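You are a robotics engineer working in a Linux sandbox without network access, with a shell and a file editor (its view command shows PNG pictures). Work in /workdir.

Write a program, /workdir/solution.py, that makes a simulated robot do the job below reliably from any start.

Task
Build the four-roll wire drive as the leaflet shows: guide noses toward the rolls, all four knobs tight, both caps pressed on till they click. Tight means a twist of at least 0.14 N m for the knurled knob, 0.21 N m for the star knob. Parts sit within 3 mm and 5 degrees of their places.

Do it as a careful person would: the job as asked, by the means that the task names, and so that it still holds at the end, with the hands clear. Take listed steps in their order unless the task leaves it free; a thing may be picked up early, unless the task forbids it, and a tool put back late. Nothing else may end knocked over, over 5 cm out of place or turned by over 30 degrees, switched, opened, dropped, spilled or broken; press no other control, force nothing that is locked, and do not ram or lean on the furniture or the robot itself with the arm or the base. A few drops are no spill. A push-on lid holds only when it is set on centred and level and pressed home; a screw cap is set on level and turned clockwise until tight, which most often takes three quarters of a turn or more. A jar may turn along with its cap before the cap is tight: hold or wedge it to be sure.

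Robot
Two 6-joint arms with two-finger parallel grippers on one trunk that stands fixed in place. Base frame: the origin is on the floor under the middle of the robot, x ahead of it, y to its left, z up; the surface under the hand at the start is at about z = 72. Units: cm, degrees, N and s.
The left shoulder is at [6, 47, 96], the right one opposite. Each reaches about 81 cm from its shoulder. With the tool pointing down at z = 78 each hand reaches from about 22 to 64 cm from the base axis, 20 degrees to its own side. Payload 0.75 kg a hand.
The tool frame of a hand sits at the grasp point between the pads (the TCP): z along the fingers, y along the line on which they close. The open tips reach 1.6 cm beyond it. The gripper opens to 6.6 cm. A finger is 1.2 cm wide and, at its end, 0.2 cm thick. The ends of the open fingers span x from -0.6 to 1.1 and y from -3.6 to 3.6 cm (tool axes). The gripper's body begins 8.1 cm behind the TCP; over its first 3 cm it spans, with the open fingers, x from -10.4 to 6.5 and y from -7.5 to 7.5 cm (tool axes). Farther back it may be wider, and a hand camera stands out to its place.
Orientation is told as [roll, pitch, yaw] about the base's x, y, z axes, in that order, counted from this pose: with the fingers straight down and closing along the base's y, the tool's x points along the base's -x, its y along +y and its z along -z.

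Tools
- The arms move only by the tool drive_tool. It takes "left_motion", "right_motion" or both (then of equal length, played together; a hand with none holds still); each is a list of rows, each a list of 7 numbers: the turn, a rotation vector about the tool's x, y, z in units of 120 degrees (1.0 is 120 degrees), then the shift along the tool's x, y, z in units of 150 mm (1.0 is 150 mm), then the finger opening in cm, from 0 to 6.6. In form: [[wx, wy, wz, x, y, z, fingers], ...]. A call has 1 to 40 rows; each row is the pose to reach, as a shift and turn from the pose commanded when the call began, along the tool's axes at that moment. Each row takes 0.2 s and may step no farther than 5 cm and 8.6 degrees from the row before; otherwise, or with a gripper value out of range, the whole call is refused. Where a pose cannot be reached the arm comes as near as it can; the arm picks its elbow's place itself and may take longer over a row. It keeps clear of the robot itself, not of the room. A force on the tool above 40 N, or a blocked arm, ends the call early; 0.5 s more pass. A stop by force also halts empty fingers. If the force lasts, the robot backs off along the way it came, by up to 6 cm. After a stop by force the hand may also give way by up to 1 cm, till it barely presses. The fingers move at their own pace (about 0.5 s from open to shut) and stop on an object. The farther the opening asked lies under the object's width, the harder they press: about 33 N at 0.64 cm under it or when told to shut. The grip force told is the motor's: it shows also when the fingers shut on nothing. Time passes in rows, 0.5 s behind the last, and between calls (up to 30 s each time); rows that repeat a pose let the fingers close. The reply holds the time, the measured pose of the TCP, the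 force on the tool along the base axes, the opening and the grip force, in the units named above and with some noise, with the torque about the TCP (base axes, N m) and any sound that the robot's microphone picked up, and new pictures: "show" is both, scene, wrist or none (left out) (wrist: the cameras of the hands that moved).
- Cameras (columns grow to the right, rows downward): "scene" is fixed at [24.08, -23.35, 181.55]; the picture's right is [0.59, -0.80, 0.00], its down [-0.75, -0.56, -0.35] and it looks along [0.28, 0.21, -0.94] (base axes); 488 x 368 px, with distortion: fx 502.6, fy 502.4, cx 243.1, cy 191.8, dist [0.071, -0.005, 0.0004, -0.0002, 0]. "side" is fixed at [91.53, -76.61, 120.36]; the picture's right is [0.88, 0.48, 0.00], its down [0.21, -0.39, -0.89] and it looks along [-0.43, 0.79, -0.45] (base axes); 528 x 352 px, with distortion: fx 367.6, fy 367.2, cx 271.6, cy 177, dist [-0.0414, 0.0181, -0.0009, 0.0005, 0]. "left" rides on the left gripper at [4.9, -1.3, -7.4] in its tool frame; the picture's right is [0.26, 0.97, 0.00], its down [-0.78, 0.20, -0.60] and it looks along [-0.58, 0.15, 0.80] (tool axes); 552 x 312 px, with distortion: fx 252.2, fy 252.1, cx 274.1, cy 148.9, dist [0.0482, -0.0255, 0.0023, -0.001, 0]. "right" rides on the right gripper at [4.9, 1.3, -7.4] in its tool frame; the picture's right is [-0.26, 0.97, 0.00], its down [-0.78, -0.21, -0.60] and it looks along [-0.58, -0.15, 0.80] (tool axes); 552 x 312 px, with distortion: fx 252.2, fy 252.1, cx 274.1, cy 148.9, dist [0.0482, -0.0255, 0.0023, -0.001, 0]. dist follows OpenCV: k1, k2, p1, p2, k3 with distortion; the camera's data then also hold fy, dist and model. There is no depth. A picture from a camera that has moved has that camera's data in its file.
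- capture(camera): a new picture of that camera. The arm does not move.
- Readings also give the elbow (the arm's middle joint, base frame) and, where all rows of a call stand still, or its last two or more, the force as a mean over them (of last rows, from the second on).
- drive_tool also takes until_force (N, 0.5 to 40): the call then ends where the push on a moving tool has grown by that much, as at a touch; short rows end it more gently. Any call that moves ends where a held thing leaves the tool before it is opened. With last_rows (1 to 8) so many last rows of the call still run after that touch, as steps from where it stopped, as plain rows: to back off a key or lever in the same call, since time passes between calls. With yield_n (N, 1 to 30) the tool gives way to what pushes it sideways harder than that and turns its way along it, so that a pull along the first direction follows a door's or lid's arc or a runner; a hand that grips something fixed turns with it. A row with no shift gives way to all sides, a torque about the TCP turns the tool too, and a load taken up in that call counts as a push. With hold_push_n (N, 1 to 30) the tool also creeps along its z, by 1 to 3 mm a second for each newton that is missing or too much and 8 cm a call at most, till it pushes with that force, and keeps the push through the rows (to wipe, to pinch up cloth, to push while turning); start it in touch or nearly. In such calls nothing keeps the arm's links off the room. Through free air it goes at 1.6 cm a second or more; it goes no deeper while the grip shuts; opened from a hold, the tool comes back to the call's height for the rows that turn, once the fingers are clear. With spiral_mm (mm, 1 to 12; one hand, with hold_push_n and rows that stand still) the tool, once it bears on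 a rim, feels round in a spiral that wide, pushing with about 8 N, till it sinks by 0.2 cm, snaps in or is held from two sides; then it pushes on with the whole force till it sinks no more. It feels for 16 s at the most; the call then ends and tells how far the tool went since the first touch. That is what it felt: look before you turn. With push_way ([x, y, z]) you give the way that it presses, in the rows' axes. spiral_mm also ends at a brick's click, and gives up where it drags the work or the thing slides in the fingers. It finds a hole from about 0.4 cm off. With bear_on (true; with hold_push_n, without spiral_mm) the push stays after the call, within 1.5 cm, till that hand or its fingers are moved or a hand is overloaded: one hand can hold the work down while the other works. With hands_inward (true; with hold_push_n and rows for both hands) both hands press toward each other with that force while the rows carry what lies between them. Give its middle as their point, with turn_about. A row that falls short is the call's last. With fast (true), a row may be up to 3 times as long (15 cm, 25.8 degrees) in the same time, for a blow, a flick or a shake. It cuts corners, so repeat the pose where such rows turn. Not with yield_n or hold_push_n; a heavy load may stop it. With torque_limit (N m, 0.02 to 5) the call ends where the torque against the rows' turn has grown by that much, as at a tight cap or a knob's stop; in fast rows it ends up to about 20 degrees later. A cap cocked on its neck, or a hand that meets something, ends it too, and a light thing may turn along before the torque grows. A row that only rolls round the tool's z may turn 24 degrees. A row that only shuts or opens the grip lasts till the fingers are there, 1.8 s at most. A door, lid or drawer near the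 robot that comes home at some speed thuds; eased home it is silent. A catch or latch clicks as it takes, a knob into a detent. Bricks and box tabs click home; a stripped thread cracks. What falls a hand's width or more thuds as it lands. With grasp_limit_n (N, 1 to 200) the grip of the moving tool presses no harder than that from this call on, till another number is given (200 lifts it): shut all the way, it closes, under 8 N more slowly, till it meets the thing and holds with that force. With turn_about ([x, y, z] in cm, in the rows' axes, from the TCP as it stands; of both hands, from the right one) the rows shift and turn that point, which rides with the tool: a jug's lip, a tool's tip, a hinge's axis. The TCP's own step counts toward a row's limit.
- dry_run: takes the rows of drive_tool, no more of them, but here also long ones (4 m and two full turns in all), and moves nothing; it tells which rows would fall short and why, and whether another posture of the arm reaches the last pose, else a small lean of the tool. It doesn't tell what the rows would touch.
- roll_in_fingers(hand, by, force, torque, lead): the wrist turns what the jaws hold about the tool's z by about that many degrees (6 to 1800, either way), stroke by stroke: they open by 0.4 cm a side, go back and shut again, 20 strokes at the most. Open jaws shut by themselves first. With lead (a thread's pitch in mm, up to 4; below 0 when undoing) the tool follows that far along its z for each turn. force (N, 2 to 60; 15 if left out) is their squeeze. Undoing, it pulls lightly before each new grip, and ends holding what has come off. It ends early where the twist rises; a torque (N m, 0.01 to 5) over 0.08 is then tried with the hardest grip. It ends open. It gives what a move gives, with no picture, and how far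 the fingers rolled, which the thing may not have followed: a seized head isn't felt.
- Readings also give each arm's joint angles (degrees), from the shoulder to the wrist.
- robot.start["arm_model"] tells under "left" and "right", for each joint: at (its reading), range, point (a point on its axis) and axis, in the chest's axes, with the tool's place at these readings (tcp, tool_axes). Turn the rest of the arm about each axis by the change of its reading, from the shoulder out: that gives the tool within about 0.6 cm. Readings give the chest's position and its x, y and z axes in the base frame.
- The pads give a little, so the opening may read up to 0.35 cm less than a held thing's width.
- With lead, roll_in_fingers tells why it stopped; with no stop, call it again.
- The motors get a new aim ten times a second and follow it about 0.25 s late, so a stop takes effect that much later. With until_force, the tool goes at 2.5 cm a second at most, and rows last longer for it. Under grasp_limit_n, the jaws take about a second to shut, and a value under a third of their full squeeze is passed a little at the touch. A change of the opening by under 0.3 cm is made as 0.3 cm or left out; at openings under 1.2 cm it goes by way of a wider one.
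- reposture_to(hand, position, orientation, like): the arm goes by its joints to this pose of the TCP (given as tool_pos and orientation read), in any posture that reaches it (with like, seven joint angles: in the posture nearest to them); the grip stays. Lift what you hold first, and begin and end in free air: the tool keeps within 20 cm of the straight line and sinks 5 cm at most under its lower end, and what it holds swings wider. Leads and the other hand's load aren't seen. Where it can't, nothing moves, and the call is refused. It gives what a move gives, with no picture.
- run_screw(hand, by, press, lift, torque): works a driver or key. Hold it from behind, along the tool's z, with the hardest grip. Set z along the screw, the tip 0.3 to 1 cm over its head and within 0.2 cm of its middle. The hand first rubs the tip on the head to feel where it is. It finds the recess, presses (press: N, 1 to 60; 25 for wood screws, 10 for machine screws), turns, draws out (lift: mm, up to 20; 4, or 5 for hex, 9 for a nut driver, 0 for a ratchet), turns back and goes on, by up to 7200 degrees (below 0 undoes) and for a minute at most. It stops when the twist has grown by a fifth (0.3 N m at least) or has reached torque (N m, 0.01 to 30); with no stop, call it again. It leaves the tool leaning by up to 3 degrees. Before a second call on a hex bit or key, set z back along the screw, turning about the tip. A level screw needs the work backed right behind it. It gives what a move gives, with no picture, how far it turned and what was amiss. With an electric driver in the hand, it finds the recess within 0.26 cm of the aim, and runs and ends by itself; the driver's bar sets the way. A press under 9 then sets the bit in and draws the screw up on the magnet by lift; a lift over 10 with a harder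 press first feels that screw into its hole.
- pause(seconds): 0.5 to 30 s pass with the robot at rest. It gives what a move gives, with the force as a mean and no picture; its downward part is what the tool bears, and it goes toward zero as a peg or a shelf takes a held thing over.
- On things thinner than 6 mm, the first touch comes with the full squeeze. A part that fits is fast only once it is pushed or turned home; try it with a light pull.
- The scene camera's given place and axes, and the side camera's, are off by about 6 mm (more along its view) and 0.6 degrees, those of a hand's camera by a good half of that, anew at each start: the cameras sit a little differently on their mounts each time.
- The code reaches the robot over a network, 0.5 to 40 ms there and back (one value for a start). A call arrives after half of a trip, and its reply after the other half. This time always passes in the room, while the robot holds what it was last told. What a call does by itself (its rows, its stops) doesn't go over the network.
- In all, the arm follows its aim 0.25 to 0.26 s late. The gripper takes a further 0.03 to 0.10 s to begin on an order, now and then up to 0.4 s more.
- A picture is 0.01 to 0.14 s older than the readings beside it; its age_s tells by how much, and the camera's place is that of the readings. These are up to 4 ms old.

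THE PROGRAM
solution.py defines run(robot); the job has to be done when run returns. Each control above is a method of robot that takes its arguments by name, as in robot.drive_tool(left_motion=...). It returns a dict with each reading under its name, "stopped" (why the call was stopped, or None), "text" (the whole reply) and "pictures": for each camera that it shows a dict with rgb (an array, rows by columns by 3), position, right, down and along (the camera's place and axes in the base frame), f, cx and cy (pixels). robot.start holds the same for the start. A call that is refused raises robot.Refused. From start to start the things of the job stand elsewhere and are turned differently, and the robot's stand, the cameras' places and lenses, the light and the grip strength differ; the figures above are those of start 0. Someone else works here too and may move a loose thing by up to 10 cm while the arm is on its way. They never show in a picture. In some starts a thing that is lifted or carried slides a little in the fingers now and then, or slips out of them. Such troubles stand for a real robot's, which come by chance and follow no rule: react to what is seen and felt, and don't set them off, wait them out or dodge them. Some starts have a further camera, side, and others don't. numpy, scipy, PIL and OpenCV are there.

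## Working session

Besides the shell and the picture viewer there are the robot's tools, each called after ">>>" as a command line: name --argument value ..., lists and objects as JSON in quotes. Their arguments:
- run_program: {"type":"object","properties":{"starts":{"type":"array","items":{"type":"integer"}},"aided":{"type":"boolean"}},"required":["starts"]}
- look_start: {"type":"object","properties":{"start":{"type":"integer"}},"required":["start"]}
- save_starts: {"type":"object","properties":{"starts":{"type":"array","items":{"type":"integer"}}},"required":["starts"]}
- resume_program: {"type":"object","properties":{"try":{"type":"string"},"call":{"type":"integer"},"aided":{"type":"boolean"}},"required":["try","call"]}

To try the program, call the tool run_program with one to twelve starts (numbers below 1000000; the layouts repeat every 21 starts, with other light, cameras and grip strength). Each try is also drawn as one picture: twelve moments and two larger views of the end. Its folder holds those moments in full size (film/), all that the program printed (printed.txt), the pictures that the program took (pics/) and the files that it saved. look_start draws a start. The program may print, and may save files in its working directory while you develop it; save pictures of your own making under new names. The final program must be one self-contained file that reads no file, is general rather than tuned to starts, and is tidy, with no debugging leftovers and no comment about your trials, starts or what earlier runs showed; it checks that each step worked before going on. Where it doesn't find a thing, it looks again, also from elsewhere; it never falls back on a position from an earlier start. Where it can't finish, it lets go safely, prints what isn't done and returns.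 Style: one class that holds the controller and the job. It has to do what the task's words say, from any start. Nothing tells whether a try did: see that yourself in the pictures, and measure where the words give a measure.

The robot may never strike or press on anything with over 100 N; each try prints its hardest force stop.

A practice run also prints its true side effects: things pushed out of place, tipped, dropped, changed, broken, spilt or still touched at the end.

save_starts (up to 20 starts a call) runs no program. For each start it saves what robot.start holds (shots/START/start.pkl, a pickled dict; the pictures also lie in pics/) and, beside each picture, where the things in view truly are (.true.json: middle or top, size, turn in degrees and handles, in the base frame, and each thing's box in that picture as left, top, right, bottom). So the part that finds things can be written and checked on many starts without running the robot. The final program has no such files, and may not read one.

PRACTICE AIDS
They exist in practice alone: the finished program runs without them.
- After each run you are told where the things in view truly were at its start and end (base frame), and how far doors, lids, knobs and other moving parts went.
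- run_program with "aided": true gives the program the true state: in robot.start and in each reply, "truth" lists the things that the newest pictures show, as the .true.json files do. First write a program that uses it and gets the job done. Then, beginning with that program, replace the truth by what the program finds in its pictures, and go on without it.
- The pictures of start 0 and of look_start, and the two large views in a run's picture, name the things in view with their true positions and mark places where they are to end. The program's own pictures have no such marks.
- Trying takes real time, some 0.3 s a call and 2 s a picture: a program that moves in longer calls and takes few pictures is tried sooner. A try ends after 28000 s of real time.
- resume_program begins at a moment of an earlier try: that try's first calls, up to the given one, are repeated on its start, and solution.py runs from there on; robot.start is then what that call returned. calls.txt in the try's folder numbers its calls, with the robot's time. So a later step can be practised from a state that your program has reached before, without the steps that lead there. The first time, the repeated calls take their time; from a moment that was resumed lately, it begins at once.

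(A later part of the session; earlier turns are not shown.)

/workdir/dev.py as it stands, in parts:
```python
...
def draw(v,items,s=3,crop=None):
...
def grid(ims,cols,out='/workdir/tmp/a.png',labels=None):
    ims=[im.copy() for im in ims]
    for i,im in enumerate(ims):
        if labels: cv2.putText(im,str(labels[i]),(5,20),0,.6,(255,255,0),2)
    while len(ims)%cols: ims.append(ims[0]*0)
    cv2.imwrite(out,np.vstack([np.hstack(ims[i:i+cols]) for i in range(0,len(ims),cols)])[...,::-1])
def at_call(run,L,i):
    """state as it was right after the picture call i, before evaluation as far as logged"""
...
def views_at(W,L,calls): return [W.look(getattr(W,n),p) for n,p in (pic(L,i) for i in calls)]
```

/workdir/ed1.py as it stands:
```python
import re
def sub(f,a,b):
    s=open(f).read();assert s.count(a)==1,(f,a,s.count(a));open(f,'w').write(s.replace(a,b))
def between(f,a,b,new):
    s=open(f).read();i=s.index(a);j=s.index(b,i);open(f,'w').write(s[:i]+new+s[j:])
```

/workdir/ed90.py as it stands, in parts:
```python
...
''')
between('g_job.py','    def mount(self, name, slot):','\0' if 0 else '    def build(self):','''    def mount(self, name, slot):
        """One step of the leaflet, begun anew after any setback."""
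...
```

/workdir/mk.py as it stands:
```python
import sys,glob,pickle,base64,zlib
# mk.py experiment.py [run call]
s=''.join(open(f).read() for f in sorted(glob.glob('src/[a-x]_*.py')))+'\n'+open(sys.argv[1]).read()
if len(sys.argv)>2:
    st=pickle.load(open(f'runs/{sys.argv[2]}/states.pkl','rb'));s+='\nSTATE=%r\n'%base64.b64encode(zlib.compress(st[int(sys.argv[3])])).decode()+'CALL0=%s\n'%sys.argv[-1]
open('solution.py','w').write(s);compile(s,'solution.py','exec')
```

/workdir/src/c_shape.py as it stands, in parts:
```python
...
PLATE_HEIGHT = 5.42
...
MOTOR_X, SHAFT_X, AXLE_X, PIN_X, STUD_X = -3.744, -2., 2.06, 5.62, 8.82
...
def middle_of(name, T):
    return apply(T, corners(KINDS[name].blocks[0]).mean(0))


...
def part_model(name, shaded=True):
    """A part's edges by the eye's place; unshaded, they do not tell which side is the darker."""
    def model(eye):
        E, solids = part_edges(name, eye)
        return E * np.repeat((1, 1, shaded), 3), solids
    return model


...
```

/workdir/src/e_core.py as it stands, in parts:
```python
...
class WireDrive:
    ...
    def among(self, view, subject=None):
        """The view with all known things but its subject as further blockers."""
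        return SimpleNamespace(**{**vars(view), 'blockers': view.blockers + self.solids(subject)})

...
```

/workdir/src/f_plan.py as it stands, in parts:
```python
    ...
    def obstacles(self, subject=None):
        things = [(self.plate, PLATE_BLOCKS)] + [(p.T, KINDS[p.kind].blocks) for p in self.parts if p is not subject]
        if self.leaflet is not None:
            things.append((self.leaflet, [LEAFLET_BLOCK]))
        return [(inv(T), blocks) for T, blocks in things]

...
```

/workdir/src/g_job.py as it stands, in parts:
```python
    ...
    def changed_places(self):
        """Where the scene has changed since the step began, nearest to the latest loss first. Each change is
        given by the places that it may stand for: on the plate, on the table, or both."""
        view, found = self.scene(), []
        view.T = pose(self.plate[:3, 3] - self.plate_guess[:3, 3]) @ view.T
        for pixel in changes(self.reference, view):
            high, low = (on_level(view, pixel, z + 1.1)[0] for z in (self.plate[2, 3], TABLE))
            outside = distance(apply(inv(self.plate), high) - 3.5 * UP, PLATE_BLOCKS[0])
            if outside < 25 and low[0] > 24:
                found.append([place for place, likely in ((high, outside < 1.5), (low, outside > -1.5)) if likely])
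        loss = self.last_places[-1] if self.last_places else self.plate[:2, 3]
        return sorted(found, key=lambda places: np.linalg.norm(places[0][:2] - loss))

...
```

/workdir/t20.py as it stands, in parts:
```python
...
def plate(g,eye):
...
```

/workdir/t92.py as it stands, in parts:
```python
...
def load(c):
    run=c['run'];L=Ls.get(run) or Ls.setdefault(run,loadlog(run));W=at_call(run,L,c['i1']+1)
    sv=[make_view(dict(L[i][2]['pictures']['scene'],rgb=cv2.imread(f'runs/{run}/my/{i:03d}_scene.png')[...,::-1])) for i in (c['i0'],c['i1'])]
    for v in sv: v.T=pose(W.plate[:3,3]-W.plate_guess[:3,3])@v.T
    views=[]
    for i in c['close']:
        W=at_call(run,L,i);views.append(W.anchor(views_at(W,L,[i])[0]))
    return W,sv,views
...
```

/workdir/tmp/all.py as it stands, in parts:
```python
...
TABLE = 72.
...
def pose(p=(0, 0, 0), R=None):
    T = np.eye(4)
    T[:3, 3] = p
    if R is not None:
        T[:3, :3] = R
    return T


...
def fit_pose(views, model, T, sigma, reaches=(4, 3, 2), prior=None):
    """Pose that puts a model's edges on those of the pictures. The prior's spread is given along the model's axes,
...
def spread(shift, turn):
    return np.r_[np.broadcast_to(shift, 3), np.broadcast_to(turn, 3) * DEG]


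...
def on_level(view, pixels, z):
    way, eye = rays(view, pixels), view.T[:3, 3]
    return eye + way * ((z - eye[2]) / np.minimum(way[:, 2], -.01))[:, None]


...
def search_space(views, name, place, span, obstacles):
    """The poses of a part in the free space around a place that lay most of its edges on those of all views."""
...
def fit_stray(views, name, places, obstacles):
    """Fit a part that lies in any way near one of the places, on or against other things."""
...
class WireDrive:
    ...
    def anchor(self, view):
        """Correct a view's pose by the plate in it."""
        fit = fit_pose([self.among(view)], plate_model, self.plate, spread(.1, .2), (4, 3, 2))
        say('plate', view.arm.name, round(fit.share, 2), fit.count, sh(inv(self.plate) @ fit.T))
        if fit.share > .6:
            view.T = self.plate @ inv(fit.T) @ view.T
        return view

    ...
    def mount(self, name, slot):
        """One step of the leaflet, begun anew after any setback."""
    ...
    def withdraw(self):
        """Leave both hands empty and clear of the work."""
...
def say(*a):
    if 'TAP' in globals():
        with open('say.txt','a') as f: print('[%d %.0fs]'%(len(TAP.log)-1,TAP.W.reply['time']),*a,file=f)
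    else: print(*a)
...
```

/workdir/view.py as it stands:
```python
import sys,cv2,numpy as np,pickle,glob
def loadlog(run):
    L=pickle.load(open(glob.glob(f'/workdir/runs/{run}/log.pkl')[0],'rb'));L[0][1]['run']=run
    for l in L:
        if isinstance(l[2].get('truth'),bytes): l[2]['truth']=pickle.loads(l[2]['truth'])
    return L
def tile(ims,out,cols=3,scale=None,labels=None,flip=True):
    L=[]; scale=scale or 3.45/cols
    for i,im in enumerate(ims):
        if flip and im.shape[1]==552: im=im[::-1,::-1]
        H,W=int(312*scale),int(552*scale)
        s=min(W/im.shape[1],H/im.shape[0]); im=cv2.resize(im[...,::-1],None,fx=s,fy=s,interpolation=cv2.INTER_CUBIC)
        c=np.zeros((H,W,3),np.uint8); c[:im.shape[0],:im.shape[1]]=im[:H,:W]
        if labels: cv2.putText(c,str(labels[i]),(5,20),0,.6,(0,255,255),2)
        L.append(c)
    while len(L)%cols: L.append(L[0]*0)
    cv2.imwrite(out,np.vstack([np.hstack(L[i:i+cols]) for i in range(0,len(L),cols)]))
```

```bash
cd /workdir && cat t96.py; timeout 500 python t96.py 2>&1 | tail -50
```

```text
import glob,os,dev
from dev import *
dev.say=lambda *a:None
n=0;far=[]
for d in sorted(glob.glob('runs/02[1-9]_*')+glob.glob('runs/0[3-9][0-9]_*')):
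    run=os.path.basename(d)
    if not os.path.exists(d+'/log.pkl'): continue
    L=loadlog(run)
    if not L[0][2].get('truth'): continue
    n+=1;known=[];seen=set();out=[]
    for i,(nm,k,o,s) in enumerate(L):
        if not o.get('truth'): continue
        for t in o['truth']:
            c=np.array(t['centre']);kd=KIND[t['name']]
            if c[2]>74 or c[2]<72: continue
            if not any(a==kd and np.linalg.norm(b-c)<1.5 for a,b in known):
                same=[b for a,b in known if a==kd];held=any(e[3] and any(h and h[0]==kd for h in e[3]['held']) for e in L[max(0,i-45):i+1])
                if same and not held and t['tilt']==0:
                    b=min(same,key=lambda b:np.linalg.norm(b-c))
                    if np.linalg.norm(b-c)<10.5 and len(same)>=(1 if kd in GUIDES+('pinion','star','cap') else 2):
                        r=lambda p:min(np.hypot(p[0]-6,p[1]-47),np.hypot(p[0]-6,p[1]+47))
                        out.append('%s@%d %s->%s r %.0f->%.0f'%(kd,i,b[:2].round().astype(int),c[:2].round().astype(int),r(b),r(c)))
                elif i<40: far.append((min(np.hypot(c[0]-6,c[1]-47),np.hypot(c[0]-6,c[1]+47)),kd))
                known.append((kd,c))
    if out: print(run,out)
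print(n,[('%.1f'%a,b) for a,b in sorted(far)[-25:]])
025_start1 ['knurl@56 [63 21]->[58 19] r 62->59']
027_start1 ['knurl@428 [47 32]->[45 33] r 44->42', 'knurl@429 [45 33]->[41 35] r 42->37']
027_start13 ['arm@409 [ 58 -20]->[ 63 -24] r 59->62', 'arm@410 [ 63 -24]->[ 66 -26] r 62->64']
027_start4 ['arm@423 [ 55 -23]->[ 60 -19] r 55->61']
027_start5 ['knurl@157 [60 19]->[58 24] r 60->57']
028_start11 ['pinion@124 [42 12]->[36 10] r 50->48', 'gear@140 [62 14]->[57 18] r 65->59']
028_start15 ['drive@265 [42 26]->[41 24] r 41->42', 'drive@266 [35 14]->[38 18] r 44->43']
028_start22 ['knurl@249 [63 21]->[60 26] r 62->58', 'knurl@250 [60 26]->[58 30] r 58->55']
028_start7 ['cap@509 [ 58 -28]->[ 58 -30] r 55->55']
028_start8 ['knurl@248 [55 16]->[54  9] r 58->61']
029_start41 ['gear@155 [44  9]->[42 15] r 53->48', 'star@239 [ 69 -30]->[ 75 -35] r 65->70']
029_start44 ['gear@35 [55 12]->[51 15] r 60->55']
029_start46 ['pinion@124 [38  8]->[38  2] r 51->55']
029_start49 ['gear@145 [63 14]->[70 11] r 65->74']
79 [('66.3', 'middle'), ('66.3', 'middle'), ('66.8', 'middle'), ('66.8', 'middle'), ('66.8', 'middle'), ('66.8', 'middle'), ('66.8', 'middle'), ('66.9', 'outlet'), ('66.9', 'outlet'), ('67.7', 'outlet'), ('67.7', 'outlet'), ('67.7', 'outlet'), ('67.7', 'outlet'), ('67.8', 'outlet'), ('68.2', 'star'), ('68.2', 'star'), ('69.0', 'outlet'), ('69.0', 'outlet'), ('69.0', 'outlet'), ('69.0', 'outlet'), ('69.0', 'outlet'), ('69.7', 'outlet'), ('69.7', 'outlet'), ('70.7', 'star'), ('70.7', 'star')]
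```

```bash
cd /workdir && python - <<'E'
import pickle
st=pickle.load(open('runs/029_start49/states.pkl','rb'));print(sorted(st)[-12:])
E
sed -n 176,186p runs/029_start49/calls.txt | cut -c1-160; grep -n "gear" runs/029_start49/say.txt | cut -c1-200 | head -20; cat runs/029_start49/printed.txt | tail -20 | cut -c1-200
```

```text
[155, 156, 157, 161, 162, 163, 177, 178, 179, 181, 182, 183]
176 480.9 s drive_tool
177 482.3 s drive_tool
178 482.3 s capture
179 482.4 s capture
180 488.4 s drive_tool
181 493.5 s drive_tool
182 493.6 s capture
183 502.8 s capture
140:[144 407s] plan gear left   0.89 0.89
143:[145 410s] SETBACK gear it is not seen between the fingers
145:[148 416s] SETBACK gear it is not where it was seen
147:[154 432s] examine gear [0.00 0.00 1.00] lead 0.57 share 0.99 like 0.53 [([70.0, 10.7, 72.5], 0)]
148:[155 439s] examine gear [0.00 0.00 1.00] lead 1.11 share 0.92 like 0.68 [([70.0, 10.7, 72.5], 0)]
150:[156 447s] plan gear left   0.89 0.89
175:[179 482s] DONE gear
176:[182 494s] SETBACK gear no hand can get at it
177:[182 494s] SETBACK gear no hand can get at it
178:[182 494s] SETBACK gear no hand can get at it
179:[182 494s] SETBACK gear no hand can get at it
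180:[182 494s] SETBACK gear no hand can get at it
181:[182 494s] SETBACK gear no hand can get at it
182:[182 494s] SETBACK gear no hand can get at it
183:[182 494s] SETBACK gear no hand can get at it
184:[182 494s] SETBACK gear no hand can get at it
185:[182 494s] SETBACK gear no hand can get at it
186:[182 494s] FAILED gear
drive gear: it is not seen between the fingers
drive gear: it is not where it was seen
drive gear: no hand can get at it
drive gear: no hand can get at it
drive gear: no hand can get at it
drive gear: no hand can get at it
drive gear: no hand can get at it
drive gear: no hand can get at it
drive gear: no hand can get at it
drive gear: no hand can get at it
drive gear: no hand can get at it
drive gear: no hand can get at it
== mark 183 end t 493.5
```

```bash
cd /workdir && cat > exp35.py <<'E'
def experiment(R,W):
    say('RESULT',W.mount('gear',(SHAFT_X,-3.6,0)))
    W.withdraw()
E
python mk.py exp35.py 029_start49 182 && python lint.py
```

```text
undefined TAP in say
unused ['__init__', 'truepose', 'run', 'STATE', 'CALL0']
```

>>> resume_program --try "029_start49" --call 182 --aided true

```text
start 49: the program ran to its end; ended at 553 s after 29 calls; force stops 0; side effects: none; picture: runs/030_start49/film.png
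truly, at the start (base frame, cm): motor pinion middle [48.0, 14.2, 72.5], turned -55.0 degrees; inlet wire guide middle [41.6, 24.5, 73.3], turned -65.0 degrees; middle wire guide middle [62.6, 31.1, 73.3], turned -67.0 degrees; outlet wire guide middle [68.8, 31.4, 73.3], turned -116.0 degrees; drive gear middle [55.2, 9.7, 72.5], turned -91.0 degrees; drive roll middle [41.1, 17.4, 72.6], turned -102.0 degrees; pressure arm middle [39.0, -7.8, 73.5], turned -88.0 degrees; pressure roll middle [37.2, -26.2, 72.6], turned -102.0 degrees; drive gear middle [62.6, 14.4, 72.5], turned -89.0 degrees; drive roll middle [55.8, 22.5, 72.6], turned -91.0 degrees; pressure arm middle [56.2, -19.5, 73.5], turned -98.0 degrees; pressure roll middle [50.6, -29.7, 72.6], turned -69.0 degrees; knurled knob middle [64.2, 22.1, 72.7], turned -81.0 degrees; star knob middle [63.0, -24.7, 73.0], turned -81.0 degrees; axle cap middle [57.6, -28.5, 72.7], turned -83.0 degrees; knurled knob middle [54.1, 34.6, 72.7], turned -81.0 degrees
truly, at the end (base frame, cm): motor pinion middle [50.2, -4.5, 78.0], turned 28.0 degrees; inlet wire guide middle [54.0, 2.8, 78.8], turned -90.0 degrees; middle wire guide middle [54.0, -4.5, 78.8], turned -90.0 degrees; outlet wire guide middle [54.0, -11.8, 78.8], turned -90.0 degrees; drive gear middle [52.0, -0.9, 78.0], turned -88.0 degrees; drive roll middle [41.1, 17.4, 72.6], turned -102.0 degrees; pressure arm middle [39.0, -7.8, 73.5], turned -88.0 degrees; pressure roll middle [37.2, -26.2, 72.6], turned -102.0 degrees; drive gear middle [52.0, -8.1, 78.0], turned -77.0 degrees; drive roll middle [55.8, 22.5, 72.6], turned -91.0 degrees; pressure arm middle [56.2, -19.5, 73.5], turned -98.0 degrees; pressure roll middle [50.6, -29.7, 72.6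], turned -69.0 degrees; knurled knob middle [64.2, 22.1, 72.7], turned -81.0 degrees; star knob middle [63.0, -24.7, 73.0], turned -81.0 degrees; axle cap middle [57.6, -28.5, 72.7], turned -83.0 degrees; knurled knob middle [54.1, 34.6, 72.7], turned -81.0 degrees
== mark 211 end t 552.5
```

```bash
cd /workdir && grep -n "stray\|FORCED\|DROP\|rescue" runs/029_start46/say.txt | cut -c1-220 | tail -14; cat t93.py; sed -n 121,202p src/b_vis.py
```

```text
465:[486 1279s] DROP press False
473:[497 1316s] stray press 0.85 [56.07 -7.97 79.04] [-0.00 -0.00  1.00] [([56.0, -8.0, 79.1], 0)]
474:[497 1316s] rescue merit 0.05
524:[549 1465s] DROP cap False
532:[560 1503s] stray cap 0.81 [ 58.78 -10.39  78.10] [0.00 0.01 1.00] [([58.7, -10.5, 78.2], 0)]
533:[560 1503s] rescue merit 0.00
582:[611 1654s] DROP cap False
590:[622 1691s] stray cap 0.45 [55.18 -8.16 79.84] [-0.92  0.15  0.38] [([54.1, -8.1, 80.4], 0)]
626:[668 1874s] stray cap 0.49 [55.22 -8.19 79.89] [-0.93  0.19  0.31] [([54.1, -8.1, 80.4], 0)]
662:[714 2056s] stray cap 0.53 [55.18 -8.17 79.87] [-0.92  0.16  0.36] [([54.1, -8.1, 80.4], 0)]
698:[760 2238s] stray cap 0.81 [54.17 -8.01 80.32] [0.01 0.03 1.00] [([54.1, -8.1, 80.4], 0)]
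699:[760 2238s] rescue merit 0.04
from t92 import load,cases
import dev,sys,time
from dev import *
import multiprocessing as mp
def centre(name,T): 
    h=hull_of(name,np.eye(4));return apply(T,(h.max(0)+h.min(0))/2)
def one(n):
    c=cases[n];W,sv,views=load(c);name=c['name'];t0=time.time();t=(c['new'] or [dict(centre=[0,0,0],tilt=-1)])[0]
    px=list(changes(*sv));pl=[[on_level(sv[1],p,z)[0] for z in (TABLE+PLATE_HEIGHT+1.2,TABLE+1)] for p in px]
    d=[distance(apply(inv(W.plate),p[0]-2*UP),PLATE_BLOCKS[0]) for p in pl]
    if not d or min(d)>5 or not views: print(n,name,'no blob/views',np.array(d).round(),apply(inv(W.plate),t['centre']).round());return n,[]
    k=int(np.argmin(d));part=SimpleNamespace();vs=[W.among(v,part) for v in views]
    places=pl[k][:1] if d[k]<-.7 else pl[k]
    f=fit_stray(vs,name,places,W.obstacles())
    e=centre(name,f.T)-t['centre'];tilt=np.degrees(np.arccos(np.clip(f.T[2,2],-1,1)))
    print(n,name,np.array(d).round(1),'err',e,'tilt %.0f/%d'%(tilt,t['tilt']),'%.2f'%f.overall,'BAD'*int(np.abs(e).max()>.75),'%.0fs'%(time.time()-t0),flush=True)
    pickle.dump(f.T,open(f'tmp/stray{n}.pkl','wb'))
    return n,[draw(v,[(part_model(name),f.T,(0,255,0))],2,(centre(name,f.T),160)) for v in vs]
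if __name__=='__main__':
    ns=[int(a) for a in sys.argv[1:]] or range(len(cases))
    with mp.Pool(2) as P: out=P.map(one,ns,1)
    grid([im for n,ims in out for im in ims],4,labels=[n for n,ims in out for im in ims])
    offset = s[i] + .25 * (a - c) / np.minimum(a - 2 * b + c, -1e-9)
    return u + n * (offset * found)[:, None], n, found


def fit_pose(views, model, T, sigma, reaches=(4, 3, 2), prior=None):
    """Pose that puts a model's edges on those of the pictures. The prior's spread is given along the model's axes,
    or as a matrix whose columns are its independent errors."""
    prior, weight = T if prior is None else prior, np.linalg.inv(np.diag(sigma) if np.ndim(sigma) == 1 else sigma)
    nudges = [step(k * 1e-4) for k in np.eye(6)]
    fit = SimpleNamespace(T=T, share=0., overall=0., count=0, rows=np.zeros((1, 7)))
    for reach in reaches:
        matches = [(v, E, *match_edges(v, E, T, reach))
                   for v in views for E in [visible_edges(v, model, T)] if len(E)]
        if not matches:
            return fit
        found = np.hstack([m[4] for m in matches])
        blur = np.hstack([14 / ((apply(T, E[:, :3]) - v.T[:3, 3]) @ v.T[:3, 2]) for v, E, *_ in matches]).clip(1)
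        for _ in range(3):
            across = [np.hstack([((project(v, apply(M, E[:, :3])) - u) * n).sum(1) for v, E, u, n, _ in matches])
                      for M in [T] + [T @ N for N in nudges]]
            e, J = -across[0], (np.array(across[1:]) - across[0]).T / 1e-4
            w = np.sqrt(found / (1 + (e / blur / (.25 * reach)) ** 2)) / (.5 * blur)
            A = np.vstack([J * w[:, None], weight])
            d = np.linalg.lstsq(A, np.r_[e * w, weight @ gap(T, prior)], rcond=None)[0]
            T, e = T @ step(d), e - J @ d
    good = np.split(found & (np.abs(e) < .9 * blur), np.cumsum([len(m[1]) for m in matches])[:-1])
    return SimpleNamespace(T=T, share=min((g.sum() + 1) / (len(g) + 2) for g in good), count=len(e),
                           overall=sum(map(np.sum, good)) / (len(e) + 20), rows=np.c_[J, e] * w[:, None])


def edge_field(view):
    """Edge directions of a picture as doubled angles, weighted by a saturating strength."""
    if not hasattr(view, 'field'):
        image = cv2.GaussianBlur(view.rgb, (0, 0), 1.)
        scale = 8 * (np.linalg.norm(image, axis=2, keepdims=True) + 40)
        gx, gy = cv2.Sobel(image, cv2.CV_32F, 1, 0) / scale, cv2.Sobel(image, cv2.CV_32F, 0, 1) / scale
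        xx, xy, yy = (gx * gx).sum(2), (gx * gy).sum(2), (gy * gy).sum(2)
        m = np.sqrt(xx + yy) + 1e-6
        view.field = np.dstack([xx - yy, 2 * xy]) * (view.free / (m + .02) / m)[..., None].astype(np.float32)
    return view.field


def shift_scores(view, E, T, reach):
    """How well the model's edges lie on picture edges, for each shift of the picture within the reach."""
    u, _, n = edge_pixels(view, E, T)
    field = np.pad(edge_field(view), ((reach, reach), (reach, reach), (0, 0)))
    w = 2 * reach + 1
    score = np.zeros((w, w), np.float32)
    for (x, y), (nx, ny) in zip(np.round(u).astype(int), n):
        score += field[y:y + w, x:x + w] @ np.float32([nx * nx - ny * ny, 2 * nx * ny])
    return score / (len(u) + 10)


def peak(image):
    return np.array(np.unravel_index(image.argmax(), image.shape)[::-1])


def search_pose(view, model, guesses, reach):
    """The guessed poses, each swung about the camera onto the picture's edges, best first."""
    eye, ranked = view.T[:3, 3], []
    for T in guesses:
        E = visible_edges(view, model, T)
        if len(E) >= 10:
            scores, u = shift_scores(view, E, T, reach), project(view, apply(T, E[:, :3])).mean(0)
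            swing = step(np.r_[eye, np.cross(*rays(view, [u, u + peak(scores) - reach]))]) @ pose(-eye)
            ranked.append((scores.max(), swing @ T))
    return [T for _, T in sorted(ranked, key=lambda entry: -entry[0])]


def best_fit(fits):
    return max(fits, key=lambda fit: fit.share, default=SimpleNamespace(T=np.eye(4), share=0., count=0))


def condense(fit, errors):
    """A fit as seven-column rows [A | b] with cost |A d - b|, loosened by the model's own errors (columns)."""
    rows = np.linalg.qr(fit.rows, mode='r')[:6]
    A = rows[:, :6] @ errors
    return np.linalg.solve(np.linalg.cholesky(np.eye(len(rows)) + A @ A.T), rows)


def spread(shift, turn):
    return np.r_[np.broadcast_to(shift, 3), np.broadcast_to(turn, 3) * DEG]
```

```bash
cd /workdir && cat > t99.py <<'E'
from dev import *
import dev,time
dev.say=lambda *a:None
run='029_start46';L=loadlog(run)
for c in (622,668,714):
    calls=[i for i in range(c-9,c+1) if any(k in('left','right') for k in (L[i][2].get('pictures') or {}))][-6:]
    W=at_call(run,L,c);views=[]
    for i in calls:
        Wi=at_call(run,L,i);views+= [Wi.anchor(v) for v in views_at(Wi,L,[i])]
    part=SimpleNamespace();vs=[W.among(v,part) for v in views]
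    st=pickle.load(open(f'runs/{run}/states.pkl','rb'))
    truth=np.array([54.17,-8.01,80.32])
    place=np.array([54.7,-7.7,78.52])
    print(c,calls)
    S=search_space(vs,'cap',place,2.5,W.obstacles())
    print([np.r_[middle_of('cap',T),T[2,2]] for T in S])
    T=pose(truth-middle_of('cap',np.eye(4)));f=fit_pose(vs,part_model('cap',False),T,spread(.5,12),(6,4,3,2));print('true',f.overall,middle_of('cap',f.T))
    f=fit_stray(vs,'cap',[place],W.obstacles());print('fit',f.overall,middle_of('cap',f.T))
grid([draw(v,[(part_model('cap'),f.T,(0,255,0)),(part_model('cap'),T,(255,0,255))],3,(truth,170)) for v in vs],3)
E
python t99.py
```

```text
622 [616, 617, 618, 620, 621, 622]
[array([53.53, -9.03, 81.02,  0.00]), array([ 54.70, -10.03,  80.35,   0.71]), array([55.20, -9.53, 80.35,  0.26]), array([54.20, -7.03, 80.52, -0.26]), array([55.37, -6.87, 80.35, -0.97]), array([54.20, -8.03, 80.35,  1.00]), array([54.87, -7.03, 80.35, -0.97]), array([56.87, -7.20, 80.02,  0.00])]
true 0.823076923076923 [54.18 -8.00 80.32]
fit 0.8244274809160306 [54.18 -8.00 80.32]
668 [662, 663, 664, 666, 667, 668]
[array([53.37, -6.37, 80.19, -0.26]), array([56.53, -7.03, 80.02, -0.26]), array([54.70, -7.03, 80.35, -0.97]), array([54.20, -9.87, 79.19, -0.97]), array([54.20, -8.03, 80.85,  0.71]), array([ 53.87, -10.03,  78.69,  -0.87]), array([55.70, -9.20, 80.35, -0.87]), array([56.53, -7.03, 80.19,  0.00])]
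true 0.7928571428571428 [54.14 -7.99 80.35]
fit 0.48854961832061067 [ 53.89 -10.06  78.73]
714 [708, 709, 710, 712, 713, 714]
[array([54.53, -9.20, 78.02, -0.50]), array([57.03, -7.20, 80.02,  0.00]), array([56.53, -7.03, 80.02, -0.26]), array([54.70, -7.03, 80.35, -0.97]), array([54.53, -9.20, 78.02, -0.71]), array([54.87, -7.03, 80.35, -0.97]), array([55.53, -9.20, 80.52, -0.87]), array([ 53.37, -10.03,  80.69,   0.26])]
true 0.7785714285714286 [54.15 -7.99 80.35]
fit 0.47619047619047616 [ 54.40 -10.29  78.09]
```

View /workdir/tmp/a.png

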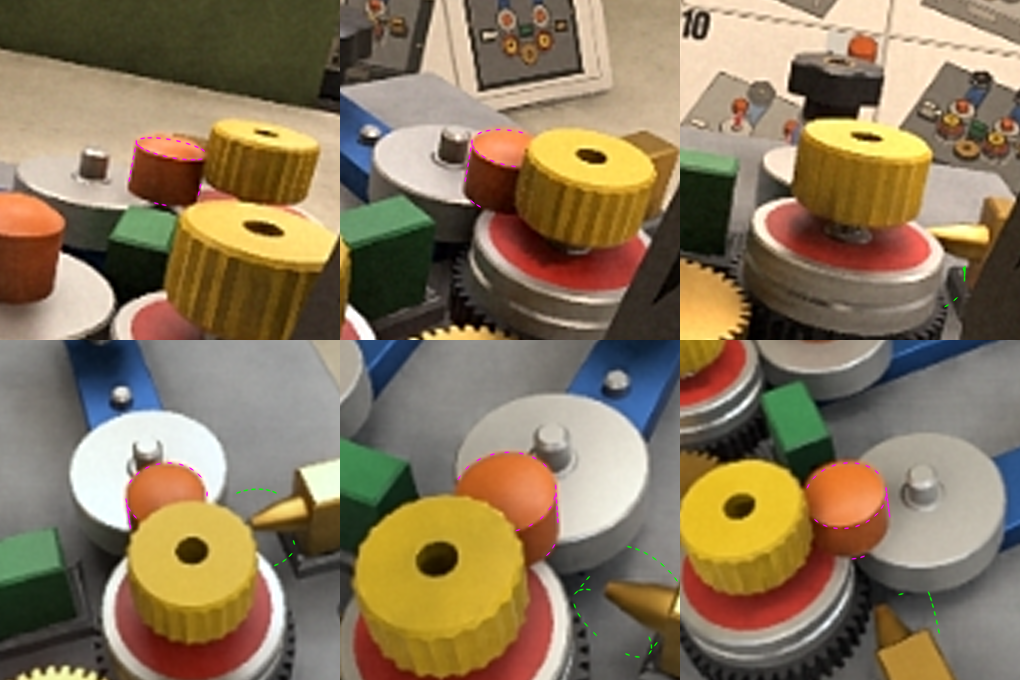

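```bash
cd /workdir && cat > ed91.py <<'E'
from ed1 import *
sub('g_job.py','''        given by the places that it may stand for: on the plate, on the table, or both."""''','''        given by the places that it may stand for: on the plate, on the parts there, or on the table."""''')
sub('g_job.py','''            high, low = (on_level(view, pixel, z + 1.1)[0] for z in (self.plate[2, 3], TABLE))
''','''            high, top, low = (on_level(view, pixel, self.plate[2, 3] + z)[0] for z in (1.1, 3., 1.1 - PLATE_HEIGHT))
''')
sub('g_job.py','''                found.append([place for place, likely in ((high, outside < 1.5), (low, outside > -1.5)) if likely])
''','''                found.append([high] * int(outside < 1.5) + [top] * int(outside < -1.5) + [low] * int(outside > -1.5))
''')
E
cd src && PYTHONPATH=.. python ../ed91.py && cd .. && sed -i "s/f=fit_stray(vs,'cap',\[place\]/t=time.time();f=fit_stray(vs,'cap',[place,place+(-.4,-.3,1.9)]/; s/print('fit',f.overall,/print('fit',time.time()-t,f.overall,/" t99.py && python t99.py | grep -v array
```

```text
622 [616, 617, 618, 620, 621, 622]
true 0.823076923076923 [54.18 -8.00 80.32]
fit 16.412092685699463 0.8320610687022901 [54.18 -8.00 80.32]
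668 [662, 663, 664, 666, 667, 668]
true 0.7928571428571428 [54.14 -7.99 80.35]
fit 15.11991548538208 0.8387096774193549 [54.15 -8.00 80.17]
714 [708, 709, 710, 712, 713, 714]
true 0.7785714285714286 [54.15 -7.99 80.35]
fit 16.545418739318848 0.7785714285714286 [54.15 -8.00 80.35]
```

```bash
cd /workdir && cp -r src old/src_030 && python mk.py full.py && python lint.py
```

```text
undefined TAP in say
unused ['__init__', 'truepose', 'run']
```

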